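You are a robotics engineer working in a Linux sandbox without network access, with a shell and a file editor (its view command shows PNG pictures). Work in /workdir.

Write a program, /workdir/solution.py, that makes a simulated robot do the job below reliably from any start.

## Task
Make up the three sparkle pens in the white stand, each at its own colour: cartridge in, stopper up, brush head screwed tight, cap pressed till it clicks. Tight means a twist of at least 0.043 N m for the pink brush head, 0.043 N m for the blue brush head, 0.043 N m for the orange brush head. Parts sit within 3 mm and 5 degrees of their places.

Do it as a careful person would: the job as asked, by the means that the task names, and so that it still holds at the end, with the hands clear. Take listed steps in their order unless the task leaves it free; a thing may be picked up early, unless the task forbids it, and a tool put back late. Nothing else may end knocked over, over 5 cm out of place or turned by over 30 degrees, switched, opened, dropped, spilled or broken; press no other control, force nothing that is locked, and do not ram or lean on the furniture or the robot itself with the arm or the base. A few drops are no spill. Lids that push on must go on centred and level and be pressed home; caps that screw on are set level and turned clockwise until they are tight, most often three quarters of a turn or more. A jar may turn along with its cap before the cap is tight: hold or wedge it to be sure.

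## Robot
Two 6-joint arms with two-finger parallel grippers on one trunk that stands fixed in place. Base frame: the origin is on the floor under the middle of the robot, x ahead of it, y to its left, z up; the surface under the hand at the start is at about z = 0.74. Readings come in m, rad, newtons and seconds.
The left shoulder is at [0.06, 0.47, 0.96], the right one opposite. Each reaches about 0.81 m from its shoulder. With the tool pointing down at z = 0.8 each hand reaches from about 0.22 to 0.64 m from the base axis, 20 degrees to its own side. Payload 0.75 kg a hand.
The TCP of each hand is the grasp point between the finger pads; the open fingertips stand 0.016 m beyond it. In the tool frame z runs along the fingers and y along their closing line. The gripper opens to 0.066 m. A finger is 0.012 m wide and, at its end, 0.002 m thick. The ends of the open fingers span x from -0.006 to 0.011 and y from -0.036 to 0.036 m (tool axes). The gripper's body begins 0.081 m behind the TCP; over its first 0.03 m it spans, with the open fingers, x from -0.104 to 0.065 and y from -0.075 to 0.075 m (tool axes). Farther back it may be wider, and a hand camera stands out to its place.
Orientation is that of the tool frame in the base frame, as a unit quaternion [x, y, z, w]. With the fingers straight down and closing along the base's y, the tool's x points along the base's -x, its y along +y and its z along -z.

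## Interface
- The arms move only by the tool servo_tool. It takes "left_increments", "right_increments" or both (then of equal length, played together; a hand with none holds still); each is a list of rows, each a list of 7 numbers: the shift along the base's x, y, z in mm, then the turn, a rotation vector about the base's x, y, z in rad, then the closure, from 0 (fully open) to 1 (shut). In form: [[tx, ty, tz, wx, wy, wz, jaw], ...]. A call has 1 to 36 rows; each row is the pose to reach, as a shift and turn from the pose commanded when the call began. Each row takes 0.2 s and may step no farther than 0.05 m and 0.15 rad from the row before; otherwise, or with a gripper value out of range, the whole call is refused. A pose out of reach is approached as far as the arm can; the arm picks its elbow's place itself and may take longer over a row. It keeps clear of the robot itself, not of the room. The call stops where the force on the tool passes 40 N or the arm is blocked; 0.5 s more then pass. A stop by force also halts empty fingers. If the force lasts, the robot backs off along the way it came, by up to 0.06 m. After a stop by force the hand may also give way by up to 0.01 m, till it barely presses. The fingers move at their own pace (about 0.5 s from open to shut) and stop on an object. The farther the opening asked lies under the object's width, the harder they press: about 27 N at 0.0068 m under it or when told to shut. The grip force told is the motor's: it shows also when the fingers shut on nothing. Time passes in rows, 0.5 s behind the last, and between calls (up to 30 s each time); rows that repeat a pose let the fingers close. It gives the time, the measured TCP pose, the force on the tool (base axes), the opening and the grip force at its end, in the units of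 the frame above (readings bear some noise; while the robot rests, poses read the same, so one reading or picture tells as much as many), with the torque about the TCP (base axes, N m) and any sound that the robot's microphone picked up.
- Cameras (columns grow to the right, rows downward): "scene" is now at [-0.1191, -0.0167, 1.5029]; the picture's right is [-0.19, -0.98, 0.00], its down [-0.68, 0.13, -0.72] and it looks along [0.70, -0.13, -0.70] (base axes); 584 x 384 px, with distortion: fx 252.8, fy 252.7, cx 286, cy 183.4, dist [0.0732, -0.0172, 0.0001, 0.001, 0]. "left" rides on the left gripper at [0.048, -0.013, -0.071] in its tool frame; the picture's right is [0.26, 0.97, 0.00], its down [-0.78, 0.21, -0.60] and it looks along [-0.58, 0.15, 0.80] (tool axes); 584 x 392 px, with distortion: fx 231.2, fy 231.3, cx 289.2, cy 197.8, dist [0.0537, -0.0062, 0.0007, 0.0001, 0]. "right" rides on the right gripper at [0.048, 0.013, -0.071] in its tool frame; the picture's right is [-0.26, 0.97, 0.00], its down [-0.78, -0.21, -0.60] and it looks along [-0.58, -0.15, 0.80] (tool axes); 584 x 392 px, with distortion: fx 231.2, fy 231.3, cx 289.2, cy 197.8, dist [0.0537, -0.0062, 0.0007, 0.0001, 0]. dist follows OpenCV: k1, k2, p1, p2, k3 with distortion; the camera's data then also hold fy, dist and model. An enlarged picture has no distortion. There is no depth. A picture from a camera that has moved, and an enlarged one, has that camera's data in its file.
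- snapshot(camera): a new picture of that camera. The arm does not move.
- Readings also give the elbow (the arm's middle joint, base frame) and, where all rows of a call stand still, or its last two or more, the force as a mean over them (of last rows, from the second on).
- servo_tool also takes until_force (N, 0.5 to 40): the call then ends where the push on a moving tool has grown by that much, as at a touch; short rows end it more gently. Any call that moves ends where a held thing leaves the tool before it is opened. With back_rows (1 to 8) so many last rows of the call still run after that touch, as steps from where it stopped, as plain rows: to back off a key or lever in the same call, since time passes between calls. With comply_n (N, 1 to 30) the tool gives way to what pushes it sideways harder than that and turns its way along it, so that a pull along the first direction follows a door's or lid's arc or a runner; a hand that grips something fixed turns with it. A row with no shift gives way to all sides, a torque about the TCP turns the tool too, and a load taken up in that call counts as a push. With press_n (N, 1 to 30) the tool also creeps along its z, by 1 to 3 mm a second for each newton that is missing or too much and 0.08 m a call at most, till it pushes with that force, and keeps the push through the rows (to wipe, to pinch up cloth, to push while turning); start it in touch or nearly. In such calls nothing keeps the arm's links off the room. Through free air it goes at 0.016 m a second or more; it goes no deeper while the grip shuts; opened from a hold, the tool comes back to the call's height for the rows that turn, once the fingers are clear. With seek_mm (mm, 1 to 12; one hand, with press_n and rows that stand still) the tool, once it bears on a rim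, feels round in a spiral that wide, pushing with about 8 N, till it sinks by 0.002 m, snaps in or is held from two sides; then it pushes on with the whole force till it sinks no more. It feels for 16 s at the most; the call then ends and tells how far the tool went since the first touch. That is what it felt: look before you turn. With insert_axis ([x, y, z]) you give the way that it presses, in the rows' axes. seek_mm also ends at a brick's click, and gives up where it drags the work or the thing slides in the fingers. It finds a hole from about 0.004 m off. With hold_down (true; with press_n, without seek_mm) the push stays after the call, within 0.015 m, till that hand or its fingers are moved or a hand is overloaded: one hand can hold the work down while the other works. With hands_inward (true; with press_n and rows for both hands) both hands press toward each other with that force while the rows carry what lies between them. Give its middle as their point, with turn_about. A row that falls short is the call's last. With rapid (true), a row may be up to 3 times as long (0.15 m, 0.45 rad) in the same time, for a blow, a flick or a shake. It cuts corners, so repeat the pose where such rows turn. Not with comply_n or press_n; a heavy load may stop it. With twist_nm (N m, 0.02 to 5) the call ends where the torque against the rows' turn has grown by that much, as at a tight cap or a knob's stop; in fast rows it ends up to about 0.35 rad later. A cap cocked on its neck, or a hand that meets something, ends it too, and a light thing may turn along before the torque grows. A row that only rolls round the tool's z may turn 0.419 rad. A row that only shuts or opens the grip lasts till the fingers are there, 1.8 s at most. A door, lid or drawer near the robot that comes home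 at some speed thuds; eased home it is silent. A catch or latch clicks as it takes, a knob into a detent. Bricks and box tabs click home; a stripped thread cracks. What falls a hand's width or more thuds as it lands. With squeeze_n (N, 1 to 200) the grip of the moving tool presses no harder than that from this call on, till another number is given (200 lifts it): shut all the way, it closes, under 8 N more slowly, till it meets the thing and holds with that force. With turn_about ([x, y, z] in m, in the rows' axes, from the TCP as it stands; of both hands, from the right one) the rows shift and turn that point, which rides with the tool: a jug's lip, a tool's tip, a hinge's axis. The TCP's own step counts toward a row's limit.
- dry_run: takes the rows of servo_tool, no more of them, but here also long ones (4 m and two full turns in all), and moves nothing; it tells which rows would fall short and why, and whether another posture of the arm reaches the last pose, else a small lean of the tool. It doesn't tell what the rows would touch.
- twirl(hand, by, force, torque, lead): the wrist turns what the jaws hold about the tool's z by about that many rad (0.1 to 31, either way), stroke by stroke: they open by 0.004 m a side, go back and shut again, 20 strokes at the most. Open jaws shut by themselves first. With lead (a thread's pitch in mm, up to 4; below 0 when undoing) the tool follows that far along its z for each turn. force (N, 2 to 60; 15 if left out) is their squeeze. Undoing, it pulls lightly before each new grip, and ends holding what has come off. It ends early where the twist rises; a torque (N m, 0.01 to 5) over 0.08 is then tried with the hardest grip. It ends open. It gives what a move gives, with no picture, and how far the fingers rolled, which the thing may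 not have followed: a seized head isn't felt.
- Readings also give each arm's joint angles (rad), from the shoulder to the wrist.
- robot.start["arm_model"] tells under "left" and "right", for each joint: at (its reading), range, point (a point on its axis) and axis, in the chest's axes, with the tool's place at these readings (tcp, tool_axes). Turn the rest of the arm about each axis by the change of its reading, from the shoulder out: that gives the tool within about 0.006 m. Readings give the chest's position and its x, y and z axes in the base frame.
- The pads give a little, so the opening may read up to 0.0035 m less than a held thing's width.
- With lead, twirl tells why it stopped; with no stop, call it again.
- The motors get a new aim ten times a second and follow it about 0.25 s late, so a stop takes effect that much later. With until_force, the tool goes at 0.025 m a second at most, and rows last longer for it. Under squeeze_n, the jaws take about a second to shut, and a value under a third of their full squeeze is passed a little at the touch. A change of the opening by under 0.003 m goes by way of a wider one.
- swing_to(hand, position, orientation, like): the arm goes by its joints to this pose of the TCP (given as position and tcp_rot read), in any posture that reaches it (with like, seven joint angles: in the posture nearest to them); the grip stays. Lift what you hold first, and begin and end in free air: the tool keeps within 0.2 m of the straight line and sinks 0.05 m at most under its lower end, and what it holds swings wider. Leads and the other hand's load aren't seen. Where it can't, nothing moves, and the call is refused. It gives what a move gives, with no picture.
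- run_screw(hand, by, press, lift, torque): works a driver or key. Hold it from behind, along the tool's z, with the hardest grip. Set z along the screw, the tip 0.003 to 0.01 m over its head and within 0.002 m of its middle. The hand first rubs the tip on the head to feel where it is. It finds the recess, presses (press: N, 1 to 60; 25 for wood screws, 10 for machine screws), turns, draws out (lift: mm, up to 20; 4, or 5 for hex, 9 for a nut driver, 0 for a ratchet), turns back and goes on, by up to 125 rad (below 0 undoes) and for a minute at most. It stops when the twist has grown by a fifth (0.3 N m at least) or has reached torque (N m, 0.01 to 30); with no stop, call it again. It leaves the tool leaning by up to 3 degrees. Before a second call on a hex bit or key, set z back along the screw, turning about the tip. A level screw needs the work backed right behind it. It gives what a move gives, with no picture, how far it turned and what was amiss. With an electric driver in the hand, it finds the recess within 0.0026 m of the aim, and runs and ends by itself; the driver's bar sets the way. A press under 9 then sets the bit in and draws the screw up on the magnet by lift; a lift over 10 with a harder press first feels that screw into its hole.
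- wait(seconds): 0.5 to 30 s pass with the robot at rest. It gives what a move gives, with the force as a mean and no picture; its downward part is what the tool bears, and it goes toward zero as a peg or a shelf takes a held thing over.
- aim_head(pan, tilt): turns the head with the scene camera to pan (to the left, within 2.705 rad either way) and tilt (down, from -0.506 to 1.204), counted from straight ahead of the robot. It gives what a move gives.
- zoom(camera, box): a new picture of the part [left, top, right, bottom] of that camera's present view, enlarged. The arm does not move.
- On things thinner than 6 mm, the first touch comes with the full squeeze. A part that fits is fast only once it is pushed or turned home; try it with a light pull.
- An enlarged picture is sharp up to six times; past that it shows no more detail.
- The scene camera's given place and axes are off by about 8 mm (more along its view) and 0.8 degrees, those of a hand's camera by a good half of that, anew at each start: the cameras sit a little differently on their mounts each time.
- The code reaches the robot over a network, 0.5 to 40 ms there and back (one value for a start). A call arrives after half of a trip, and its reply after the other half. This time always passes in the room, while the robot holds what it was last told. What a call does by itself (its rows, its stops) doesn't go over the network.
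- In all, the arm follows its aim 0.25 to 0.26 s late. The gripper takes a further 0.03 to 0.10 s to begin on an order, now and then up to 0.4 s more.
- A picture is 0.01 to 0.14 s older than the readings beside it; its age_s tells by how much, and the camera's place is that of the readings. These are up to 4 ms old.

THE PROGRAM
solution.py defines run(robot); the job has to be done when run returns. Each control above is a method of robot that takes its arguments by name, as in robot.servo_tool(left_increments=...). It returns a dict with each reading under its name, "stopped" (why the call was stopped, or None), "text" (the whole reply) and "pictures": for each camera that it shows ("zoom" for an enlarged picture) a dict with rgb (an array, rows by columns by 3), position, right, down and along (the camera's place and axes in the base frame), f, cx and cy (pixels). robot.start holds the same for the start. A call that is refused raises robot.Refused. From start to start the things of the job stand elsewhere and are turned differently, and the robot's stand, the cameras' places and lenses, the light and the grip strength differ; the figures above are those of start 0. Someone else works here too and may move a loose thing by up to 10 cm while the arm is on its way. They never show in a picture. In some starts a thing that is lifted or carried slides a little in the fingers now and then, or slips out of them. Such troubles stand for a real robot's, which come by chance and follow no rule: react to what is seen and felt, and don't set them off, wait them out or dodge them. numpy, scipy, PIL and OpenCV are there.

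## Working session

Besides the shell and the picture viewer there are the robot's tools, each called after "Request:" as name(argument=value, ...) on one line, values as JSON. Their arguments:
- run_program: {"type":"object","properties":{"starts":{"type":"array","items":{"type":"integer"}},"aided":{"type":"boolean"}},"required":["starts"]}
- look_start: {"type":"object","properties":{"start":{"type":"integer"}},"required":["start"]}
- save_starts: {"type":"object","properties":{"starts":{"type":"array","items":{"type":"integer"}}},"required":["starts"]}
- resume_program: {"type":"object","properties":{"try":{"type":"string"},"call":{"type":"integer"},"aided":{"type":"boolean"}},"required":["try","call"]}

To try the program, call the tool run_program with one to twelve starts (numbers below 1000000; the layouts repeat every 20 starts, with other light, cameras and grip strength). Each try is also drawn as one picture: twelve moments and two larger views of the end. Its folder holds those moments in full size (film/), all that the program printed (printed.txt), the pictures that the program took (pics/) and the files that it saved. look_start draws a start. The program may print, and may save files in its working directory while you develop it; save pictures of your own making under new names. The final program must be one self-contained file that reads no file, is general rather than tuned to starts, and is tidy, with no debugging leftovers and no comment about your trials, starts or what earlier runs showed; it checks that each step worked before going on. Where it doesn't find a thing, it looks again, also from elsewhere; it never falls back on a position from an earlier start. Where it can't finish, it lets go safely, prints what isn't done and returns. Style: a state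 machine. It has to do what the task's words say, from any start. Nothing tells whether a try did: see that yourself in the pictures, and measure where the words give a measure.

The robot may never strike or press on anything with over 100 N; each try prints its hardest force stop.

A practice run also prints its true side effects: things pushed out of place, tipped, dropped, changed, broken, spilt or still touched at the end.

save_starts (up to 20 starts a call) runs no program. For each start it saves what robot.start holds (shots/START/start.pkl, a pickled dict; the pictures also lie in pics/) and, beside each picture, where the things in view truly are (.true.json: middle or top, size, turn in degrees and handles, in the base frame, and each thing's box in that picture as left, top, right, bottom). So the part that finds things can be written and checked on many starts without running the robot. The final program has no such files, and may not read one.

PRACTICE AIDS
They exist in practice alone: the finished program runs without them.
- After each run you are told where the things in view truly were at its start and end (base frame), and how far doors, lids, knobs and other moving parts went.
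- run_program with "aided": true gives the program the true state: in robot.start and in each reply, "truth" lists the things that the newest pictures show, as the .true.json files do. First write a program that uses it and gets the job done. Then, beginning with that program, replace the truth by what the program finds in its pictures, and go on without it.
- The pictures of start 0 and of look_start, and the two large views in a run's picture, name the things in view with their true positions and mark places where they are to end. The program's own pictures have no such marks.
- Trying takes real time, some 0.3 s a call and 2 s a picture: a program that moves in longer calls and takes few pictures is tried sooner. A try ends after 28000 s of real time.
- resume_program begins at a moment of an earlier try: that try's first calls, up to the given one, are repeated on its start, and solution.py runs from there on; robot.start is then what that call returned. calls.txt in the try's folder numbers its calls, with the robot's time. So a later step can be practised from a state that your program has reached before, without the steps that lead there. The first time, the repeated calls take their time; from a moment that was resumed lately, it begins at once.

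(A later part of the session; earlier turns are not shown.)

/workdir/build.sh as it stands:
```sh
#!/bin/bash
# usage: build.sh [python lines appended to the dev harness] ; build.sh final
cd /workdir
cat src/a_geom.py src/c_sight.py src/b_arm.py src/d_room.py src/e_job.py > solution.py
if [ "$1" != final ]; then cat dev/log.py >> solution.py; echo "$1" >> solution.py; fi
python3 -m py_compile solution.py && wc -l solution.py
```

```bash
cd /workdir; cat src/b_arm.py src/d_room.py; cat dev/log.py
```

```text
# ---------------------------------------------------------------- the arms

JOINTS = [0, 1, 3, 4, 5, 6]                                      # the readings that belong to real joints
SLACK = np.array([4.3, 9.5, 7.5, 1.0, 2.5, 4.3]) * 1e-3          # the lag that friction surely gives each joint, rad
OPENING = 66 * MM


class Arm:
    """One arm. It learns from the grid how its hand truly lies, and moves it by true poses."""

    # Spread of the unknowns: joint zeros, the arm's foot, the camera's shift and turn on its mount.
    PRIOR = np.r_[np.radians([1.5, 1, 1, 3, 3, 5]), [15 * MM] * 3, [4 * MM] * 3, np.radians([0.4] * 3)]

    def __init__(self, robot, side):
        self.robot, self.side = robot, side
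        model, chest = robot.start["arm_model"][side], np.array(robot.start["chest position"])
        self.axes = unit(np.array(model["axis"])[JOINTS])
        self.points = np.array(model["point"])[JOINTS] + chest
        self.zero = np.array(model["at"])[JOINTS]
        self.limits = np.array(model["range"])[JOINTS]
        self.home = pose(np.array(model["tool_axes"]).T, model["tcp"] + chest)
        self.mount = inverse(self.home) @ View(robot.start["pictures"][side]).told
        self.errors, self.sightings = np.zeros(15), []
        self.load = np.zeros(6)
        self.jaw, self.carried = 0.0, None
        self.sign = 1 if side == "left" else -1
        self.read(robot.start)

    # kinematics

    def forward(self, q):
        """The tool's pose as the motors tell it, and its Jacobian."""
        rotation, shift, axes, points = np.eye(3), np.zeros(3), [], []
        for axis, point, angle in zip(self.axes, self.points, q - self.zero):
            axes.append(rotation @ axis)
            points.append(rotation @ point + shift)
            rotation = rotation @ turn(axis * angle)
            shift = points[-1] - rotation @ point
        frame = np.r_[np.c_[rotation, shift], [[0, 0, 0, 1]]] @ self.home
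        return frame, np.r_[np.cross(axes, frame[:3, 3] - np.array(points)).T, np.array(axes).T]

    def solve(self, target, q):
        """The joint angles near q that the motors would tell as target."""
        for _ in range(30):
            frame, jacobian = self.forward(q)
            error = gap(target, frame)
            if np.abs(error).max() < 1e-5:
                break
            step = np.linalg.solve(jacobian.T @ jacobian + 1e-6 * np.eye(6), jacobian.T @ error)
            q = q + step * min(1, 0.4 / np.abs(step).max())
        return q

    def posture(self, target):
        """The joint angles for a true pose, elbow up and wrist bent. None where it is not well within reach."""
        motion = shifted(target, -self.errors[6:9]) @ inverse(self.home)
        shoulder, elbow, wrist = self.points[[1, 2, 4]]
        upper, fore, reach = elbow - shoulder, wrist - elbow, apply(motion, wrist) - shoulder
        cosine = (reach @ reach - upper @ upper - fore @ fore) / (2 * np.linalg.norm(upper) * np.linalg.norm(fore))
        if not -0.8 < cosine < 0.95:
            return None
        a, d = self.axes, np.zeros(6)
        d[0] = angle_about(a[0], upper + fore, reach)
        d[2] = np.arccos(cosine) - angle_about(a[2], upper, fore)
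        d[1] = angle_about(a[1], upper + turn(a[2] * d[2]) @ fore, turn(-a[0] * d[0]) @ reach)
        rest = (turn(a[0] * d[0]) @ turn(a[1] * d[1]) @ turn(a[2] * d[2])).T @ motion[:3, :3]
        d[4] = np.arccos(np.clip(a[3] @ rest @ a[5], -1, 1)) - angle_about(a[4], a[3], a[5])
        d[3] = angle_about(a[3], turn(a[4] * d[4]) @ a[5], rest @ a[5])
        d[5] = angle_about(a[5], a[4], (turn(a[3] * d[3]) @ turn(a[4] * d[4])).T @ rest @ a[4])
        q = (self.zero + d - self.errors[:6] + np.pi) % (2 * np.pi) - np.pi
        inside = (q > self.limits[:, 0] + 0.12) & (q < self.limits[:, 1] - 0.12)
        return q if inside.all() and q[4] > 0.3 else None

    def true_tool(self, q, errors=None):
        errors = self.errors if errors is None else errors
        return shifted(self.forward(q + errors[:6])[0], errors[6:9])

    def true_mount(self, errors=None):
        return moved(self.mount, (self.errors if errors is None else errors)[9:])

    def joints_for(self, target, q):
        return self.solve(shifted(target, -self.errors[6:9]), q + self.errors[:6]) - self.errors[:6]

    @property
    def tool(self):
        return self.true_tool(self.q)

    def calibrate(self, q, camera, weight):
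        """Take in one sighting of the hand camera's true pose."""
        blur = np.diag([(0.2 * MM) ** 2] * 3 + [1e-3 ** 2] * 3)
        root = np.linalg.cholesky(np.linalg.inv(np.linalg.inv(weight + np.eye(6)) + blur)).T
        self.sightings.append((q, camera, root))
        used = self.sightings[:6] + self.sightings[6:][-14:]

        def misfit(errors):
            mount = self.true_mount(errors)
            return np.array([root @ gap(seen, self.true_tool(q, errors) @ mount) for q, seen, root in used])

        for _ in range(3 if len(used) < 6 else 1):
            base = misfit(self.errors)
            slope = np.stack([(misfit(self.errors + 1e-5 * e) - base) / 1e-5 for e in np.eye(15)], -1)
            trust = 1 / (1 + (base ** 2).mean(1) / 9) if len(used) > 5 else np.ones(len(used))
            normal = np.einsum("n,nki,nkj->ij", trust, slope, slope) + np.diag(self.PRIOR ** -2.0)
            pull = np.einsum("n,nki,nk->i", trust, slope, base) + self.errors / self.PRIOR ** 2
            self.errors = self.errors - np.linalg.solve(normal, pull)

    def glance(self, board):
        """A picture from the hand's camera, posed by the joints alone."""
        self.send([np.zeros(6)])
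        view = View(self.robot.snapshot(camera=self.side)["pictures"][self.side])
        view.frame = self.tool @ self.true_mount()
        view.balance(board)
        return view

    def look(self, board, points=None):
        """A picture posed with the help of the grid; an enlarged one round the points where some are given."""
        wide = self.glance(board)
        fit = fit_grid(wide, board, False)
        if fit and np.linalg.norm(fit[0][:3, 3] - wide.eye) < 6 * MM:
            self.calibrate(self.q, *fit)
            reckoned, weight = self.tool @ self.true_mount(), fit[1] / 4
            firmness = np.diag(np.repeat([0.7 * MM, 3e-3], 3) ** -2.0)
            wide.frame = moved(reckoned, np.linalg.solve(weight + firmness, weight @ gap(fit[0], reckoned)))
        if points is None:
            return wide
        pixels, limit = wide.project(points), np.array(wide.rgb.shape[1::-1])
        size = limit * np.clip((np.ptp(pixels, axis=0) / limit).max(), 0.17, 0.9)
        corner = np.clip((pixels.min(0) + pixels.max(0) - size) / 2, 0, limit - size)
        return wide.enlarged(self.robot, self.side, (*corner, *(corner + size)))

    # readings and motion

    def read(self, reply):
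        """Joint angles that agree best with all of a reply's readings."""
        side = self.side
        q = np.array(reply[side + "_joint angles"])[JOINTS]
        frame, jacobian = self.forward(q)
        told = pose(Rotation.from_quat(reply[side + "_tcp_rot"]).as_matrix(), reply[side + "_position"])
        sharpness = 1 / np.array([6e-5] * 3 + [8e-4] * 3)
        slope = jacobian * sharpness[:, None]
        self.q = q + np.linalg.solve(slope.T @ slope + np.eye(6) / 6e-4 ** 2, slope.T @ (gap(told, frame) * sharpness))
        self.width = reply[side + "_grip_width"]
        self.reply = reply

    def send(self, steps, **options):
        """Play rows of shift and turn, and keep track of how far each joint's friction is taken up."""
        before = self.q
        frame = self.forward(before)[0]
        rows = [[*map(float, step[:3] / MM), *map(float, step[3:]), float(self.jaw)] for step in steps]
        self.read(self.robot.servo_tool(**{self.side + "_increments": rows}, **options))
        asked = self.solve(moved(frame, steps[-1]), self.q) - before
        made = self.q - before
        self.load = np.clip(self.load + asked - made, -1.2 * SLACK, 1.2 * SLACK)
        slid = (np.abs(made) > 2.5e-3) & (made * asked > 0)
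        self.load[slid] = (np.sign(made) * 1.2 * SLACK)[slid]
        if self.carried and self.width < 3 * MM:
            self.carried = None
            raise Trouble("the part is not in the fingers")
        if self.reply["stopped"]:
            self.load = np.zeros(6)
            raise Trouble(f"the {self.side} arm was stopped: {self.reply['stopped']}")
        return self.reply

    def travel(self, targets, pace=35 * MM):
        """Go through the true poses by straight lines, leading each joint by its friction."""
        q, lead, way = self.q, self.load, []
        for start, target in zip([self.tool] + targets, targets):
            leg = gap(target, start)
            count = int(max(np.linalg.norm(leg[:3]) / pace, np.linalg.norm(leg[3:]) / 0.1)) + 1
            for k in range(1, count + 1):
                last, q = q, self.joints_for(moved(start, leg * k / count), q)
                lead = np.clip(lead + 2 * (q - last), -SLACK, SLACK)
                way.append(self.forward(q + lead - self.load)[0])
        way.append(way[-1])
        origin = self.forward(self.q)[0]
        for first in range(0, len(way), 34):
            batch = way[first:first + 34]
            self.send([gap(frame, origin) for frame in batch])
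            origin = batch[-1]

    def nudge(self, shift, in_tool, spin=np.zeros(3), pace=4 * MM, **options):
        """Shift a point of the tool a little, asking for as much more as friction will swallow."""
        frame, jacobian = self.forward(self.q)
        to_point = jacobian[:3] + np.cross(jacobian[3:].T, frame[:3, :3] @ in_tool).T
        to_joints = np.linalg.inv(jacobian)
        load = np.clip(self.load, -SLACK, SLACK) + to_joints[:, 3:] @ spin
        ask = np.array(shift, float)
        for _ in range(60):
            pushed = load + to_joints[:, :3] @ ask
            miss = shift - to_point @ (pushed - np.clip(pushed, -SLACK, SLACK))
            ask += 0.7 * miss * (np.linalg.norm(miss) > 0.15 * MM)
        count = int(max(np.linalg.norm(shift) / pace, np.linalg.norm(spin) / 0.04)) + 1
        rows = [np.r_[ask + shift * (k / count - 1), spin * k / count] for k in range(1, count + 1)]
        return self.send(rows, **options)

    def miss(self, target, in_tool):
        return apply(target, in_tool) - apply(self.tool, in_tool)

    def settle(self, target, in_tool, within=0.5 * MM, height=1.5 * MM, angle=0.014, tries=12):
        """Bring a point of the tool to where it lies in the target pose."""
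        for k in range(tries):
            miss, spin = self.miss(target, in_tool), gap(target, self.tool)[3:]
            level = np.linalg.norm(spin) < angle or k > tries / 2
            if level and np.linalg.norm(miss[:2]) < within and abs(miss[2]) < height:
                return True
            if 0 < miss[2] < height:
                miss[2] = 0
            self.nudge(0.85 * miss, in_tool, spin * (not level))
        return False

    def lower(self, target, in_tool, step=4 * MM, give=7 * MM, steer=1.0):
        """Sink to the target in even steps, keeping plumb over it. False where something bears the tool first."""
        outward = unit(self.tool[:2, 3] - self.points[0, :2])
        gain = steer * (1.2 * np.eye(2) - 0.55 * np.outer(outward, outward))       # the arm answers best outward
        unanswered, free_force = -8 * MM, np.inf           # at first the joints' friction may swallow that much
        while True:
            miss = self.miss(target, in_tool)
            if miss[2] > -0.8 * MM:
                return True
            sink = max(1.2 * MM, -miss[2] / max(1, round(-miss[2] / step)))
            force = self.nudge(np.r_[gain @ miss[:2], -sink], in_tool)[self.side + "_force"][2]
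            sunk = self.miss(target, in_tool)[2] - miss[2]
            unanswered += sink - 2 * max(sunk, 0)
            if sunk > sink / 2:
                unanswered, free_force = 0, force
            if unanswered > give or force > min(free_force + 7, 20):
                self.send([np.r_[UP * 4 * MM, 0, 0, 0]])
                return False

    def twist(self):
        """The torque that holds the fingers back from a clockwise turn, with the wrist's own friction."""
        torques = [self.send([np.zeros(6)])[self.side + "_torque"] for _ in range(4)]
        return -np.mean(torques, axis=0) @ self.tool[:3, 2]

    def set_jaws(self, width, **options):
        self.jaw = float(np.clip(1 - width / OPENING, 0, 1))
        self.send([np.zeros(6)] * 2, **options)


# ---------------------------------------------------------------- keeping clear

DECK_EDGE, DECK_Z = 0.195, 0.84        # the robot's own deck
# The hand as another hand must see it: balls in the tool's frame.
HAND_BALLS = np.array([(5, 0, -5, 42), (5, 0, -45, 58), (5, 48, -85, 48), (5, -48, -85, 48), (-65, 0, -105, 52),
                       (35, 0, -90, 45), (0, 0, -150, 55), (0, 0, -200, 55)]) * MM


@lru_cache(maxsize=None)
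def hand_blocks(opening):
    """Half the hand (y > 0) at that opening in mm, as convex blocks: their corners and their faces."""
    finger = [(x, opening / 2 + y, z) for z, xs, ys in ((17, (-1, 10.5), (0, 2)), (-40, (-24, 38), (0, 17.5)),
                                                        (-60, (-24, 38), (0, 22))) for x in xs for y in ys]
    boxes = [((-25, 37), (-1, 75), (-110, -58)), ((0, 65), (-1, 30), (-111, -70)),
             ((-104, 0), (-1, 35), (-135, -81)), ((-45, 45), (-1, 45), (-230, -110))]
    blocks = [np.array(corners, float) * MM for corners in [finger] + [list(product(*box)) for box in boxes]]
    corners = np.concatenate(blocks)
    return np.r_[corners, corners * [1, -1, 1]], [np.unique(ConvexHull(b).equations.round(6), axis=0) for b in blocks]


class Carried(NamedTuple):
    shape: Shape
    held: np.ndarray            # the part's pose in the tool's frame


class Surroundings:
    """What one hand has to keep clear of: the floor and a cloud of balls."""

    def __init__(self, board, balls):
        self.board, self.balls = board, balls

    def above_floor(self, points):
        return points[:, 2] - np.where(points[:, 0] < DECK_EDGE, DECK_Z, floor_under(self.board, points))

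    def clearance(self, tool, opening, carried=None):
        corners, blocks = hand_blocks(round(opening / MM))
        least = (self.above_floor(apply(tool, corners)) + 10 * MM * (corners[:, 2] > 0)).min()
        balls = self.balls[np.linalg.norm(self.balls[:, :3] - tool[:3, 3] + 0.08 * tool[:3, 2], axis=1) < 0.23]
        local = (balls[:, :3] - tool[:3, 3]) @ tool[:3, :3]
        local[:, 1] = np.abs(local[:, 1])
        for faces in blocks:
            least = ((local @ faces[:, :3].T + faces[:, 3]).max(1) - balls[:, 3]).min(initial=least)
        if carried:
            part = carried.shape.balls(tool @ carried.held)
            least = min(least, (self.above_floor(part[:, :3]) - part[:, 3]).min())
            least = (cdist(part[:, :3], balls[:, :3]) - part[:, 3:] - balls[:, 3]).min(initial=least)
        return least

    def merit(self, arm, tools, opening, enough=14 * MM):
        """How well the arm takes all these poses: clear of things, not stretched, its wrist little twisted."""
        postures = [arm.posture(tool) for tool in tools]
        if any(q is None for q in postures):
            return -np.inf
        clear = min(self.clearance(tool, opening) for tool in tools)
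        if clear < enough / 10:
            return -np.inf
        strain = max(5 * ramp(q[2], 1.0, 0.5) ** 2 + 4 * ramp(q[4], 0.6, 0.3) + abs(q[3]) + 0.5 * abs(q[5])
                     for q in postures)
        return 15 * np.sqrt(min(clear / enough, 1)) - strain

    def in_sight(self, eye, point):
        line = point + np.linspace(25 * MM / np.linalg.norm(eye - point), 0.8, 20)[:, None] * (eye - point)
        return (cdist(line, self.balls[:, :3]) - self.balls[:, 3]).min() > 8 * MM

    def route(self, arm, target):
        """Poses that lead the hand and what it carries to the target, as low as is safe."""
        opening = max(arm.width, (1 - arm.jaw) * OPENING)

        def clearance(tools):
            return min(self.clearance(tool, opening, arm.carried) for tool in tools)

        def raised(tool, lift):
            inward = unit((arm.points[1] - tool[:3, 3]) * [1, 1, 0])
            plumb = arm.posture(shifted(tool, lift * UP))
            return arm.posture(shifted(tool, lift * (UP + 0.6 * inward))) if plumb is None else plumb

        needed, best = min(25 * MM, clearance([arm.tool, target]) - 1 * MM), (2 * MM, None)
        for up, down in sorted(product((0, 0.04, 0.08, 0.13, 0.19), repeat=2), key=sum):
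            stops = [arm.q, raised(arm.tool, up) if up else arm.q, raised(target, down), arm.posture(target)]
            if any(q is None for q in stops):
                continue
            tools = [arm.true_tool(q) for a, b in zip(stops, stops[1:])
                     for q in np.linspace(a, b, int(np.ceil(np.abs(b - a).max() / 0.06)) + 1)[1:]] + [target]
            clear = clearance(tools)
            if clear >= needed:
                return tools
            best = max(best, (clear, tools), key=lambda option: option[0])
        if best[1] is None:
            raise Trouble(f"the {arm.side} hand has no clear way")
        return best[1]


def camera_on(arm, point, heading, elevation, distance):
    """The tool's pose that has its camera see the point clear of the fingers, looking toward heading."""
    way = tool_pose(point, heading, 90 - elevation)[:3, 2]
    return tool_pose(point - distance * way, heading, 72 - elevation, arm.mount[:3, 3])


def best_of(options):
    """The (merit, ...) with the highest merit; None where none is feasible."""
    best = max(options, key=lambda option: option[0], default=(-np.inf,))
    return best if np.isfinite(best[0]) else None


# ================= dev harness (not part of the final program)
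import pickle,time,traceback
np.set_printoptions(suppress=True,precision=1,linewidth=200)
LOG=open('log.txt','w'); SHOTS=[]; JOB=[None]; T0=time.time(); TRUTH=[]
def log(*a): print(*a,file=LOG,flush=True)
def clock(): return max(a.reply['clock'] for a in JOB[0].arms)
def brief(f): return f"{(f[:3,3]/MM).round(1)} ax{np.degrees(f[:2,2]).round(1)} h{heading_of(f[:3,0] if not is_lying(f) else f[:3,2]):.1f}"
_fit=fit_outline
def fit_outline(views,pieces,frame,spread,pivot=None):
    r=_fit(views,pieces,frame,spread,pivot)
    import sys; who=sys._getframe(1).f_code.co_name
    for v in views:
        if not hasattr(v,'no'):
            v.no=len(SHOTS); d={k:x for k,x in v.__dict__.items() if k!='paints'}; d['rgb']=cv2.imencode('.png',v.rgb)[1]; SHOTS.append(d)
    FITS.append(dict(who=who,views=[v.no for v in views],pieces=pieces,frame=frame,spread=spread,pivot=pivot,fit=tuple(r),part=JOB[0].part))
    log(f'   fit#{len(FITS)-1} {who} {brief(r.frame)} d{((r.frame-frame)[:3,3]/MM).round(1)} share {r.share:.2f} len {r.support/MM:.0f}')
    return r
FITS=[]
def _wrap(cls,name,after):
    f=getattr(cls,name)
    def g(self,*a,**k):
        n=CALLS[0]; r=f(self,*a,**k); after(self,r,CALLS[0]-n,*a,**k); return r
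    setattr(cls,name,g)
CALLS=[0]
def _sent(self,r,n,steps,**k):
    extra=[l for l in r['text'].split('\n') if not l.startswith(('left','right','chest','head pan','clock'))]
    if extra: log('   !!',self.side,extra)
    if VERB: log('      ',self.side[0],len(steps),(steps[-1][:3]/MM).round(1),(self.tool[:3,3]/MM).round(1),r[self.side+'_force'],r[self.side+'_torque'],self.width)
VERB=False
_wrap(Arm,'send',_sent)
SENDS=[]; _send=Arm.send
def send(self,steps,**k):
    import sys; d=dict(side=self.side,q=self.q,load=self.load.copy(),steps=np.array(steps),jaw=self.jaw,state=STATE[0],call=CALLS[0]+BASE[0]+1,who=[sys._getframe(i).f_code.co_name for i in (1,2)],carried=bool(self.carried),errors=self.errors)
    if d['who'][0]=='nudge': L=sys._getframe(1).f_locals; d['shift']=L['shift']; d['point']=L['in_tool']; d['spin']=L['spin']
    try: return _send(self,steps,**k)
    finally: d.update(q2=self.q,reply={k:x for k,x in self.reply.items() if k.startswith(self.side) or k=='clock'}); SENDS.append(d)
Arm.send=send
_wrap(Arm,'settle',lambda s,r,n,t,p,**k: log(f'   settle {r} n{n} miss{(s.miss(t,p)/MM).round(1)} rot{np.degrees(gap(t,s.tool)[3:]).round(1)}'))
_wrap(Arm,'lower',lambda s,r,n,t,p,**k: log(f'   lower {r} n{n} miss{(s.miss(t,p)/MM).round(1)} F{s.reply[s.side+"_force"]}'))
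_wrap(Arm,'set_jaws',lambda s,r,n,w,**k: w==0 and log(f'   shut {s.width/MM:.1f} {s.reply[s.side+"_finger_force"]}N'))
def tl(t): return f"h{heading_of(np.cross(t[:3,1],UP)):.0f} t{np.degrees(np.arccos(-t[2,2]))*np.sign(np.cross(t[:3,1],UP)@t[:3,2]):.0f}"
_wrap(Arm,'twist',lambda s,r,n: log(f'   twist {r:.3f} turned {JOB[0].turned} w{s.width/MM:.1f} at{(apply(s.tool,HANDLING["head"].point)[:2]-JOB[0].place()[:2])/MM} z{(apply(s.tool,HANDLING["head"].point)[2]-BOARD_Z)/MM:.1f}',[round(-np.array(d['reply'][s.side+'_torque'])@s.tool[:3,2],2) for d in SENDS[-4:]]))
_wrap(Job,'plan_strokes',lambda s,r,n,c: log('   strokes',r[0].side,tl(r[1][0]),tl(r[1][-1])))
_wrap(Job,'watch',lambda s,r,n,w,t,p: log('   watch',len(r),tl(r[-1].tool),f'{np.linalg.norm(apply(r[-1].tool,r[-1].mount[:3,3])-p):.2f}'))
_wrap(Job,'take_stock',lambda s,r,n,v: log('   stock',r,brief(s.stand) if r else '',' '.join(f"{c[0]}{k[:3]}({f[0,3]/MM:.0f},{f[1,3]/MM:.0f}{'L%.0f'%heading_of(f[:3,2]) if is_lying(f) else ''})" for (c,k),f in s.loose.items()),len(s.fixtures)))
_stock=Job.take_stock
def take_stock(self,view):
    r=_stock(self,view); d={k:x for k,x in view.__dict__.items() if k!='paints'}; d['rgb']=cv2.imencode('.jpg',view.rgb,[cv2.IMWRITE_JPEG_QUALITY,95])[1]; SHOTS.append(d); log('   pano shot',len(SHOTS)-1); return r
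Job.take_stock=take_stock
class Proxy:
    def __init__(s,r): s.r=r; s.Refused=r.Refused; s.start=r.start
    def __getattr__(s,n):
        f=getattr(s.r,n)
        def g(**k):
            CALLS[0]+=1; r=f(**k)
            if r.get('truth'): TRUTH[:]=r['truth']
            return r
        return g
STATE=['']
def _state(name):
    f=getattr(Job,name)
    def g(self):
        STATE[0]=name
        rb=self.robot; self.robot=None
        for a in self.arms: a.robot=None
        st=dict(self.__dict__,arms=[dict(a.__dict__,carried=a.carried and a.carried.held) for a in self.arms],plan=self.plan and tuple(self.plan._replace(arm=self.plan.arm.side,grip=tuple(self.plan.grip))))
        CHECKS[CALLS[0]+BASE[0]]=pickle.dumps((name,st)); self.robot=rb
        for a in self.arms: a.robot=rb
        log(f'[{CALLS[0]+BASE[0]} t={clock():.0f} r={time.time()-T0:.0f}] {name} {self.part}')
        try: r=f(self)
        except Exception as e: log('   EXC',repr(e)); raise
        if name=='choose_grasp': p=self.plan; log(f'   plan {p.merit:.1f} {p.arm.side} {tl(p.grip.tool)} -> {tl(p.goal@inverse(self.loose[self.part])@p.grip.tool)} aside={p.aside} open{p.grip.opening/MM:.0f} goal {brief(p.goal)}')
        if name=='calibrate': [log('   cal',len(a.sightings),np.degrees(a.errors[:6]),a.errors[6:12]/MM) for a in self.arms]
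        if STOP and STOP(self,name): return None
        return r
    setattr(Job,name,g)
CHECKS={}; BASE=[0]; STOP=None; RESUME=None
for _n in 'clear_view find_board calibrate survey search examine choose_grasp approach pick put_aside align insert press screw inspect recover replan'.split(): _state(_n)
def run(robot):
    robot=Proxy(robot)
    if RESUME:
        name,st=pickle.loads(pickle.load(open(f'/workdir/runs/{RESUME[0]}/checks.pkl','rb'))[RESUME[1]]); BASE[0]=RESUME[1]
        job=Job.__new__(Job); job.__dict__.update(st); job.robot=robot; arms=[]
        for d in st['arms']:
            a=Arm.__new__(Arm); a.__dict__.update(d); a.robot=robot; a.carried=None if d['carried'] is None else Carried(SHAPES[job.part[1]],d['carried']); arms.append(a)
        job.arms=arms; job.failures=Counter(job.failures); [job.__dict__.setdefault(k,x) for k,x in dict(turned=0,felt_home=False,dice=np.random.default_rng(0)).items()]
        if job.plan: job.plan=Plan(*job.plan); job.plan=job.plan._replace(arm=arms[job.plan.arm=='right'],grip=Grip(*job.plan.grip))
        first=getattr(job,name); job.clear_view=first
    else: job=Job(robot)
    JOB[0]=job
    try: job.run()
    finally:
        pickle.dump((SHOTS,FITS),open('fits.pkl','wb')); pickle.dump((SENDS,robot.start.get('arm_model'),robot.start.get('chest position')),open('sends.pkl','wb')); pickle.dump(CHECKS,open('checks.pkl','wb')); log('end',clock(),time.time()-T0)
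```

```bash
cd /workdir; ./build.sh ''
```

```text
1769 solution.py
```

Request:
run_program(starts=[31,51,39,55])

```text
start 31: the program ran to its end; ended at 1886 s after 1479 calls; force stops 0; side effects: none; picture: runs/034_start31/film.png
truly, at the start (base frame, m): pink pen barrel middle [0.52, 0.28, 0.797], turned -90.0 degrees; pink ink cartridge middle [0.39, 0.225, 0.793], turned -90.0 degrees; blue pen barrel middle [0.52, 0.225, 0.797], turned -76.0 degrees; blue ink cartridge middle [0.39, 0.335, 0.793], turned -90.0 degrees; orange pen barrel middle [0.52, 0.335, 0.797], turned -110.0 degrees; orange ink cartridge middle [0.39, 0.28, 0.793], turned -90.0 degrees; pink brush head middle [0.472, -0.168, 0.776], turned 51.0 degrees; pink brush cap middle [0.34, -0.117, 0.77], turned 15.0 degrees; blue brush head middle [0.551, 0.03, 0.776], turned -16.0 degrees; blue brush cap middle [0.391, -0.163, 0.77], turned 113.0 degrees; orange brush head middle [0.558, -0.126, 0.776], turned -121.0 degrees; orange brush cap middle [0.42, 0.027, 0.77], turned 60.0 degrees; black project board middle [0.45, 0.07, 0.756], turned -90.0 degrees; pen stand middle [0.49, 0.07, 0.767], turned -90.0 degrees; address label middle [0.576, 0.51, 0.815], turned -90.0 degrees
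truly, at the end (base frame, m): pink pen barrel middle [0.49, 0.12, 0.803], turned -150.0 degrees; blue pen barrel middle [0.49, 0.07, 0.803], turned -150.0 degrees; orange pen barrel middle [0.49, 0.02, 0.803], turned -90.0 degrees; pink brush head middle [0.49, 0.12, 0.864], turned -154.0 degrees; pink brush cap middle [0.49, 0.12, 0.878], turned 30.0 degrees; blue brush head middle [0.49, 0.07, 0.864], turned -152.0 degrees; blue brush cap middle [0.49, 0.07, 0.878], turned -138.0 degrees; orange brush head middle [0.49, 0.02, 0.864], turned 113.0 degrees; orange brush cap middle [0.49, 0.02, 0.878], turned 75.0 degrees; red mailer right front ear middle [0.325, 0.645, 0.741], turned to -0.0 degrees (shut 90.0, open 0.0); red mailer right inner wall middle [0.41, 0.572, 0.741], turned to 0.0 degrees (shut 90.0, open 0.0); red mailer right wall top middle [0.41, 0.604, 0.741], turned to 0.0 degrees (shut 90.0, open 0.0); red mailer right outer wall middle [0.41, 0.637, 0.741], turned to -0.0 degrees (shut 90.0, open 0.0); address label middle [0.576, 0.51, 0.815], turned -90.0 degrees; red mailer front wall middle [0.324, 0.76, 0.741], turned to 0.0 degrees (shut 90.0, open 0.0); red mailer right back ear middle [0.495, 0.645, 0.741], turned to 0.0 degrees (shut 90.0, open 0.0)
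truly, parts that move: red mailer right front ear turns from 90 (shut) to 0 (open) degrees: -0 at the start, -0 to -0 on the way, -0 at the end; red mailer right inner wall turns from 90 (shut) to 0 (open) degrees: 0 at the start, 0 to 0 on the way, 0 at the end; red mailer right wall top turns from 90 (shut) to 0 (open) degrees: 0 at the start, 0 to 0 on the way, 0 at the end; red mailer right outer wall turns from 90 (shut) to 0 (open) degrees: -0 at the start, -0 to -0 on the way, -0 at the end; red mailer front wall turns from 90 (shut) to 0 (open) degrees: 0 at the start, 0 to 0 on the way, 0 at the end; red mailer right back ear turns from 90 (shut) to 0 (open) degrees: 0 at the start, 0 to 0 on the way, 0 at the end
orange barrel: in place
blue barrel: in place
pink barrel: in place
orange cartridge: in place
blue cartridge: in place
pink cartridge: in place
pink head: in place
blue head: in place
orange head: in place
pink cap: in place
blue cap: in place
orange cap: in place
All three pens are made up.

start 51: the program ran to its end; ended at 1885 s after 1465 calls; force stops 0; side effects: none; picture: runs/034_start51/film.png
truly, at the start (base frame, m): pink pen barrel middle [0.52, 0.28, 0.797], turned -90.0 degrees; pink ink cartridge middle [0.39, 0.225, 0.793], turned -90.0 degrees; blue pen barrel middle [0.52, 0.225, 0.797], turned -76.0 degrees; blue ink cartridge middle [0.39, 0.335, 0.793], turned -90.0 degrees; orange pen barrel middle [0.52, 0.335, 0.797], turned -110.0 degrees; orange ink cartridge middle [0.39, 0.28, 0.793], turned -90.0 degrees; pink brush head middle [0.472, -0.168, 0.776], turned 51.0 degrees; pink brush cap middle [0.34, -0.117, 0.77], turned 15.0 degrees; blue brush head middle [0.551, 0.03, 0.776], turned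 -16.0 degrees; blue brush cap middle [0.391, -0.163, 0.77], turned 113.0 degrees; orange brush head middle [0.558, -0.126, 0.776], turned -121.0 degrees; orange brush cap middle [0.42, 0.027, 0.77], turned 60.0 degrees; black project board middle [0.45, 0.07, 0.756], turned -90.0 degrees; pen stand middle [0.49, 0.07, 0.767], turned -90.0 degrees
truly, at the end (base frame, m): pink pen barrel middle [0.49, 0.119, 0.803], turned -150.0 degrees; blue pen barrel middle [0.49, 0.07, 0.803], turned -150.0 degrees; orange pen barrel middle [0.49, 0.02, 0.803], turned -91.0 degrees; pink brush cap middle [0.49, 0.119, 0.878], turned 29.0 degrees; blue brush head middle [0.49, 0.07, 0.864], turned -150.0 degrees; blue brush cap middle [0.49, 0.07, 0.878], turned -139.0 degrees; orange brush head middle [0.49, 0.02, 0.865], turned 178.0 degrees; orange brush cap middle [0.49, 0.02, 0.879], turned 76.0 degrees; red mailer right front ear middle [0.325, 0.645, 0.741], turned to -0.0 degrees (shut 90.0, open 0.0); red mailer right inner wall middle [0.41, 0.572, 0.741], turned to 0.0 degrees (shut 90.0, open 0.0); red mailer right wall top middle [0.41, 0.604, 0.741], turned to 0.0 degrees (shut 90.0, open 0.0); red mailer right outer wall middle [0.41, 0.637, 0.741], turned to -0.0 degrees (shut 90.0, open 0.0); address label middle [0.576, 0.51, 0.815], turned -90.0 degrees; red mailer front wall middle [0.324, 0.76, 0.741], turned to 0.0 degrees (shut 90.0, open 0.0); red mailer right back ear middle [0.495, 0.645, 0.741], turned to 0.0 degrees (shut 90.0, open 0.0); red mailer middle [0.41, 0.76, 0.741], turned -90.0 degrees
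truly, parts that move: red mailer right front ear turns from 90 (shut) to 0 (open) degrees: -0 at the start, -0 to -0 on the way, -0 at the end; red mailer right inner wall turns from 90 (shut) to 0 (open) degrees: 0 at the start, 0 to 0 on the way, 0 at the end; red mailer right wall top turns from 90 (shut) to 0 (open) degrees: 0 at the start, 0 to 0 on the way, 0 at the end; red mailer right outer wall turns from 90 (shut) to 0 (open) degrees: -0 at the start, -0 to -0 on the way, -0 at the end; red mailer front wall turns from 90 (shut) to 0 (open) degrees: 0 at the start, 0 to 0 on the way, 0 at the end; red mailer right back ear turns from 90 (shut) to 0 (open) degrees: 0 at the start, 0 to 0 on the way, 0 at the end
orange barrel: in place
blue barrel: in place
pink barrel: in place
orange cartridge: in place
blue cartridge: in place
pink cartridge: in place
pink head: in place
blue head: in place
orange head: in place
pink cap: in place
blue cap: in place
orange cap: in place
All three pens are made up.

start 39: the program ran to its end; ended at 1816 s after 1461 calls; force stops 0; side effects: none; picture: runs/034_start39/film.png
truly, at the start (base frame, m): pink pen barrel middle [0.47, 0.28, 0.797], turned -90.0 degrees; pink ink cartridge middle [0.34, 0.225, 0.793], turned -90.0 degrees; blue pen barrel middle [0.47, 0.225, 0.797], turned -76.0 degrees; blue ink cartridge middle [0.34, 0.335, 0.793], turned -90.0 degrees; orange pen barrel middle [0.47, 0.335, 0.797], turned -110.0 degrees; orange ink cartridge middle [0.34, 0.28, 0.793], turned -90.0 degrees; pink brush head middle [0.381, -0.213, 0.776], turned -139.0 degrees; pink brush cap middle [0.275, -0.087, 0.77], turned 59.0 degrees; blue brush head middle [0.399, -0.069, 0.776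], turned 134.0 degrees; blue brush cap middle [0.289, -0.162, 0.77], turned 105.0 degrees; orange brush head middle [0.475, -0.101, 0.776], turned 169.0 degrees; orange brush cap middle [0.355, 0.024, 0.77], turned 118.0 degrees; pen stand middle [0.44, 0.07, 0.767], turned -90.0 degrees; black project board middle [0.4, 0.07, 0.756], turned -90.0 degrees; address label middle [0.526, 0.51, 0.815], turned -90.0 degrees; label feeder middle [0.566, 0.51, 0.777], turned -90.0 degrees
truly, at the end (base frame, m): pink pen barrel middle [0.44, 0.119, 0.803], turned -90.0 degrees; blue pen barrel middle [0.44, 0.069, 0.803], turned -150.0 degrees; orange pen barrel middle [0.44, 0.019, 0.803], turned -150.0 degrees; pink brush head middle [0.44, 0.119, 0.864], turned -115.0 degrees; pink brush cap middle [0.44, 0.119, 0.878], turned 103.0 degrees; blue brush head middle [0.44, 0.069, 0.864], turned 13.0 degrees; blue brush cap middle [0.44, 0.069, 0.878], turned -180.0 degrees; orange brush head middle [0.44, 0.019, 0.864], turned -2.0 degrees; orange brush cap middle [0.44, 0.019, 0.878], turned 129.0 degrees; red mailer right inner wall middle [0.36, 0.572, 0.741], turned to 0.0 degrees (shut 90.0, open 0.0); red mailer right wall top middle [0.36, 0.604, 0.741], turned to 0.0 degrees (shut 90.0, open 0.0); red mailer right front ear middle [0.275, 0.645, 0.741], turned to -0.0 degrees (shut 90.0, open 0.0); red mailer right outer wall middle [0.36, 0.637, 0.741], turned to -0.0 degrees (shut 90.0, open 0.0); address label middle [0.526, 0.51, 0.815], turned -90.0 degrees; red mailer right back ear middle [0.445, 0.645, 0.741], turned to 0.0 degrees (shut 90.0, open 0.0); red mailer front wall middle [0.274, 0.76, 0.741], turned to 0.0 degrees (shut 90.0, open 0.0)
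truly, parts that move: red mailer right inner wall turns from 90 (shut) to 0 (open) degrees: 0 at the start, 0 to 0 on the way, 0 at the end; red mailer right wall top turns from 90 (shut) to 0 (open) degrees: 0 at the start, 0 to 0 on the way, 0 at the end; red mailer right front ear turns from 90 (shut) to 0 (open) degrees: -0 at the start, -0 to -0 on the way, -0 at the end; red mailer right outer wall turns from 90 (shut) to 0 (open) degrees: -0 at the start, -0 to -0 on the way, -0 at the end; red mailer right back ear turns from 90 (shut) to 0 (open) degrees: 0 at the start, 0 to 0 on the way, 0 at the end; red mailer front wall turns from 90 (shut) to 0 (open) degrees: 0 at the start, 0 to 0 on the way, 0 at the end
orange barrel: in place
blue barrel: in place
pink barrel: in place
orange cartridge: in place
blue cartridge: in place
pink cartridge: in place
pink head: in place
blue head: in place
orange head: in place
pink cap: in place
blue cap: in place
orange cap: in place
All three pens are made up.

start 55: the program ran to its end; ended at 1827 s after 1470 calls; force stops 0; side effects: none; picture: runs/034_start55/film.png
truly, at the start (base frame, m): pink pen barrel middle [0.42, 0.13, 0.797], turned -90.0 degrees; pink ink cartridge middle [0.29, 0.075, 0.793], turned -90.0 degrees; blue pen barrel middle [0.42, 0.075, 0.797], turned -76.0 degrees; blue ink cartridge middle [0.29, 0.185, 0.793], turned -90.0 degrees; orange pen barrel middle [0.42, 0.185, 0.797], turned -110.0 degrees; orange ink cartridge middle [0.29, 0.13, 0.793], turned -90.0 degrees; pink brush head middle [0.441, -0.478, 0.749], turned 163.0 degrees; pink brush cap middle [0.324, -0.311, 0.77], turned -147.0 degrees; blue brush head middle [0.475, -0.256, 0.776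], turned -115.0 degrees; blue brush cap middle [0.291, -0.383, 0.77], turned 165.0 degrees; orange brush head middle [0.462, -0.334, 0.776], turned 148.0 degrees; orange brush cap middle [0.322, -0.19, 0.77], turned 94.0 degrees; pen stand middle [0.39, -0.08, 0.767], turned -90.0 degrees; black project board middle [0.35, -0.08, 0.756], turned -90.0 degrees; sparkle pen leaflet middle [0.663, -0.049, 0.873], turned -92.0 degrees; address label middle [0.476, 0.36, 0.815], turned -90.0 degrees
truly, at the end (base frame, m): pink pen barrel middle [0.39, -0.031, 0.803], turned -150.0 degrees; blue pen barrel middle [0.39, -0.081, 0.803], turned -150.0 degrees; orange pen barrel middle [0.39, -0.131, 0.803], turned -30.0 degrees; pink brush head middle [0.39, -0.031, 0.864], turned 91.0 degrees; pink brush cap middle [0.39, -0.031, 0.878], turned 90.0 degrees; blue brush head middle [0.39, -0.081, 0.864], turned 124.0 degrees; blue brush cap middle [0.39, -0.081, 0.878], turned -15.0 degrees; orange brush head middle [0.39, -0.131, 0.864], turned -80.0 degrees; orange brush cap middle [0.39, -0.131, 0.878], turned 167.0 degrees; red mailer middle [0.31, 0.61, 0.741], turned -90.0 degrees; red mailer front wall middle [0.224, 0.61, 0.741], turned to 0.0 degrees (shut 90.0, open 0.0); red mailer right outer wall middle [0.31, 0.487, 0.741], turned to -0.0 degrees (shut 90.0, open 0.0); red mailer right front ear middle [0.225, 0.495, 0.741], turned to -0.0 degrees (shut 90.0, open 0.0); red mailer right wall top middle [0.31, 0.454, 0.741], turned to 0.0 degrees (shut 90.0, open 0.0); red mailer back wall middle [0.396, 0.61, 0.741], turned to -0.0 degrees (shut 90.0, open 0.0); red mailer right back ear middle [0.395, 0.495, 0.741], turned to 0.0 degrees (shut 90.0, open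 0.0)
truly, parts that move: red mailer right outer wall turns from 90 (shut) to 0 (open) degrees: -0 at the start, -0 to -0 on the way, -0 at the end; red mailer front wall turns from 90 (shut) to 0 (open) degrees: 0 at the start, 0 to 0 on the way, 0 at the end; red mailer right front ear turns from 90 (shut) to 0 (open) degrees: -0 at the start, -0 to -0 on the way, -0 at the end; red mailer right inner wall turns from 90 (shut) to 0 (open) degrees: 0 at the start, 0 to 0 on the way, 0 at the end; red mailer right wall top turns from 90 (shut) to 0 (open) degrees: 0 at the start, 0 to 0 on the way, 0 at the end; red mailer right back ear turns from 90 (shut) to 0 (open) degrees: 0 at the start, 0 to 0 on the way, 0 at the end; red mailer back wall turns from 90 (shut) to 0 (open) degrees: -0 at the start, -0 to -0 on the way, -0 at the end
orange barrel: in place
blue barrel: in place
pink barrel: in place
orange cartridge: in place
blue cartridge: in place
pink cartridge: in place
pink head: in place
blue head: in place
orange head: in place
pink cap: in place
blue cap: in place
orange cap: in place
All three pens are made up.
```

```bash
cd /workdir; grep -v "stock\|pano\|stops so far" runs/034_start51/log.txt | awk '/\] survey .*pink., .head/ {f=0} {print}' | grep -n "" | sed -n '1,60p' | cut -c1-220; echo ......; grep -v "stock\|pano\|stops so far" runs/034_start51/log.txt | grep -n "orange', 'head" 
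```

```text
1:[0 t=0 r=0] clear_view None
2:[4 t=9 r=5] find_board None
3:[12 t=9 r=14] calibrate None
4:   cal 5 [ 1.4  0.3 -0.7 -2.  -0.5 -1.4] [-0.4 -0.9 -1.9 -2.8  2.9  3.6]
5:   cal 5 [-1.1 -0.1  0.3  0.1  1.  -2.9] [-8.2  2.5 -0.4 -2.8 -2.2  1.4]
6:[44 t=66 r=51] survey None
7:[53 t=68 r=59] choose_grasp ('blue', 'head')
8:   plan 28.8 left h-30 t30 -> h-30 t30 aside=True open20 goal [356.  -23.6 752. ] ax[0. 0.] h0.0
9:[53 t=68 r=105] approach ('blue', 'head')
10:   fit#0 refine [547.8  23.3 752. ] ax[0.1 0. ] h-0.0 d[-1.8  0.1  0. ] share 0.72 len 70
11:[58 t=110 r=123] pick ('blue', 'head')
12:   settle True n1 miss[-0.7 -1.1  0.2] rot[-0.4 -0.1 -0.2]
13:   lower True n4 miss[-0.6 -1.1  0.5] F[0.2, -0.5, 1.6]
14:   settle True n0 miss[-0.6 -1.1  0.5] rot[ 0.3  0.4 -0.1]
15:   shut 9.0 21.4N
16:[69 t=122 r=131] put_aside ('blue', 'head')
17:   settle True n3 miss[-0.7 -0.9  1.8] rot[-0.6 -0.2 -0.4]
18:   lower True n5 miss[0.7 0.8 0.5] F[0.1, -0.9, 2.1]
19:[80 t=136 r=142] survey ('blue', 'head')
20:[88 t=143 r=153] examine ('orange', 'barrel')
21:   fit#1 refine [522.2 329.8 751.9] ax[ 0.  -0.2] h0.5 d[ 0.1  1.1 -0.1] share 0.59 len 161
22:   fit#2 refine [521.9 329.9 752. ] ax[-0.2  0. ] h16.6 d[-0.2  1.1 -0. ] share 0.69 len 187
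23:   fit#3 refine [522.2 328.8 751.9] ax[ 0.  -0.4] h45.6 d[ 0.1  0.  -0.1] share 0.72 len 200
24:[97 t=162 r=168] choose_grasp ('orange', 'barrel')
25:   plan 28.1 left h-74 t25 -> h-61 t25 aside=False open34 goal [486.7  14.1 760. ] ax[0. 0.] h59.0
26:[97 t=162 r=169] approach ('orange', 'barrel')
27:   fit#4 refine [522.  330.3 751.9] ax[-0.1 -0.5] h45.6 d[-0.2  1.5  0. ] share 0.73 len 80
28:[102 t=168 r=174] pick ('orange', 'barrel')
29:   settle True n0 miss[ 0.5 -1.1 -1.1] rot[-0.3  0.2  0.2]
30:   lower True n5 miss[0.1 0.9 1.1] F[0.6, -0.6, 2.3]
31:   settle True n0 miss[0.1 0.9 1.1] rot[-0.2 -0.1  0.5]
32:   shut 16.0 22.0N
33:[113 t=180 r=183] align ('orange', 'barrel')
34:   watch 2 h45 t29 0.34
35:   settle True n2 miss[-0.5 -0.  -0.9] rot[-0.3 -0.5 -0.4]
36:   fit#5 measure_place [487.6  64.6 782.1] ax[0. 0.] h-1.0 d[0.  0.5 0.1] share 0.91 len 187
37:   fit#6 measure_hold [487.5  13.5 811.7] ax[0.4 0.4] h59.2 d[ 0.4 -0.4  3.6] share 0.78 len 206
38:[123 t=195 r=199] insert ('orange', 'barrel')
39:   lower True n8 miss[ 0.3  1.  -0.6] F[-6.2, 5.9, 0.8]
40:   lower True n3 miss[ 0.5 -0.6 -0.2] F[3.3, -3.7, 0.8]
41:   lower True n10 miss[-0.4 -0.1  0.7] F[-0.7, 0.2, 1.2]
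42:   lower True n3 miss[-0.4 -0.1 -0.1] F[1.0, 0.0, 2.0]
43:   lower True n3 miss[-0.8  0.9 -0.3] F[2.1, -1.3, 5.0]
44:[154 t=224 r=228] inspect ('orange', 'barrel')
45:   watch 2 h45 t29 0.32
46:   fit#7 measure_seat [487.2  14.6 758. ] ax[-0.3  0.1] h59.2 d[ 0.5 -0.  -0. ] share 0.85 len 202
47:[160 t=226 r=233] survey ('orange', 'barrel')
48:[169 t=239 r=246] examine ('blue', 'barrel')
49:   fit#8 refine [520.4 218.4 751.8] ax[0.1 0.3] h10.8 d[-2.4 -1.1 -0.2] share 0.65 len 180
50:   fit#9 refine [520.2 218.4 751.8] ax[0.2 0.3] h12.1 d[-2.6 -1.1 -0.2] share 0.66 len 182
51:   fit#10 refine [520.1 218.8 751.8] ax[0.2 0.3] h17.9 d[-2.7 -0.7 -0.2] share 0.63 len 176
52:[178 t=258 r=260] choose_grasp ('blue', 'barrel')
53:   plan 28.2 left h12 t25 -> h-61 t25 aside=False open34 goal [487.6  64.6 760. ] ax[0. 0.] h-61.0
54:[178 t=258 r=261] approach ('blue', 'barrel')
55:   fit#11 refine [519.4 218.5 751.8] ax[0.3 0. ] h12.0 d[-0.9  0.1  0. ] share 0.68 len 74
56:[183 t=267 r=267] pick ('blue', 'barrel')
57:   settle True n2 miss[-0.3  0.5  2. ] rot[0.5 0.5 0.3]
58:   lower True n6 miss[-0.7 -0.6 -0.5] F[0.6, -0.7, 1.5]
59:   settle True n1 miss[-0.5  0.1  0.6] rot[-0.2 -0.3 -0.1]
60:   shut 16.3 23.0N
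......
344:[1062 t=1370 r=1297] choose_grasp ('orange', 'head')
346:[1062 t=1370 r=1297] approach ('orange', 'head')
348:[1068 t=1382 r=1304] pick ('orange', 'head')
353:[1080 t=1395 r=1311] align ('orange', 'head')
358:[1091 t=1410 r=1326] insert ('orange', 'head')
361:[1104 t=1422 r=1335] inspect ('orange', 'head')
364:[1110 t=1424 r=1339] screw ('orange', 'head')
399:[1231 t=1615 r=1549] inspect ('orange', 'head')
402:[1238 t=1622 r=1556] survey ('orange', 'head')
```

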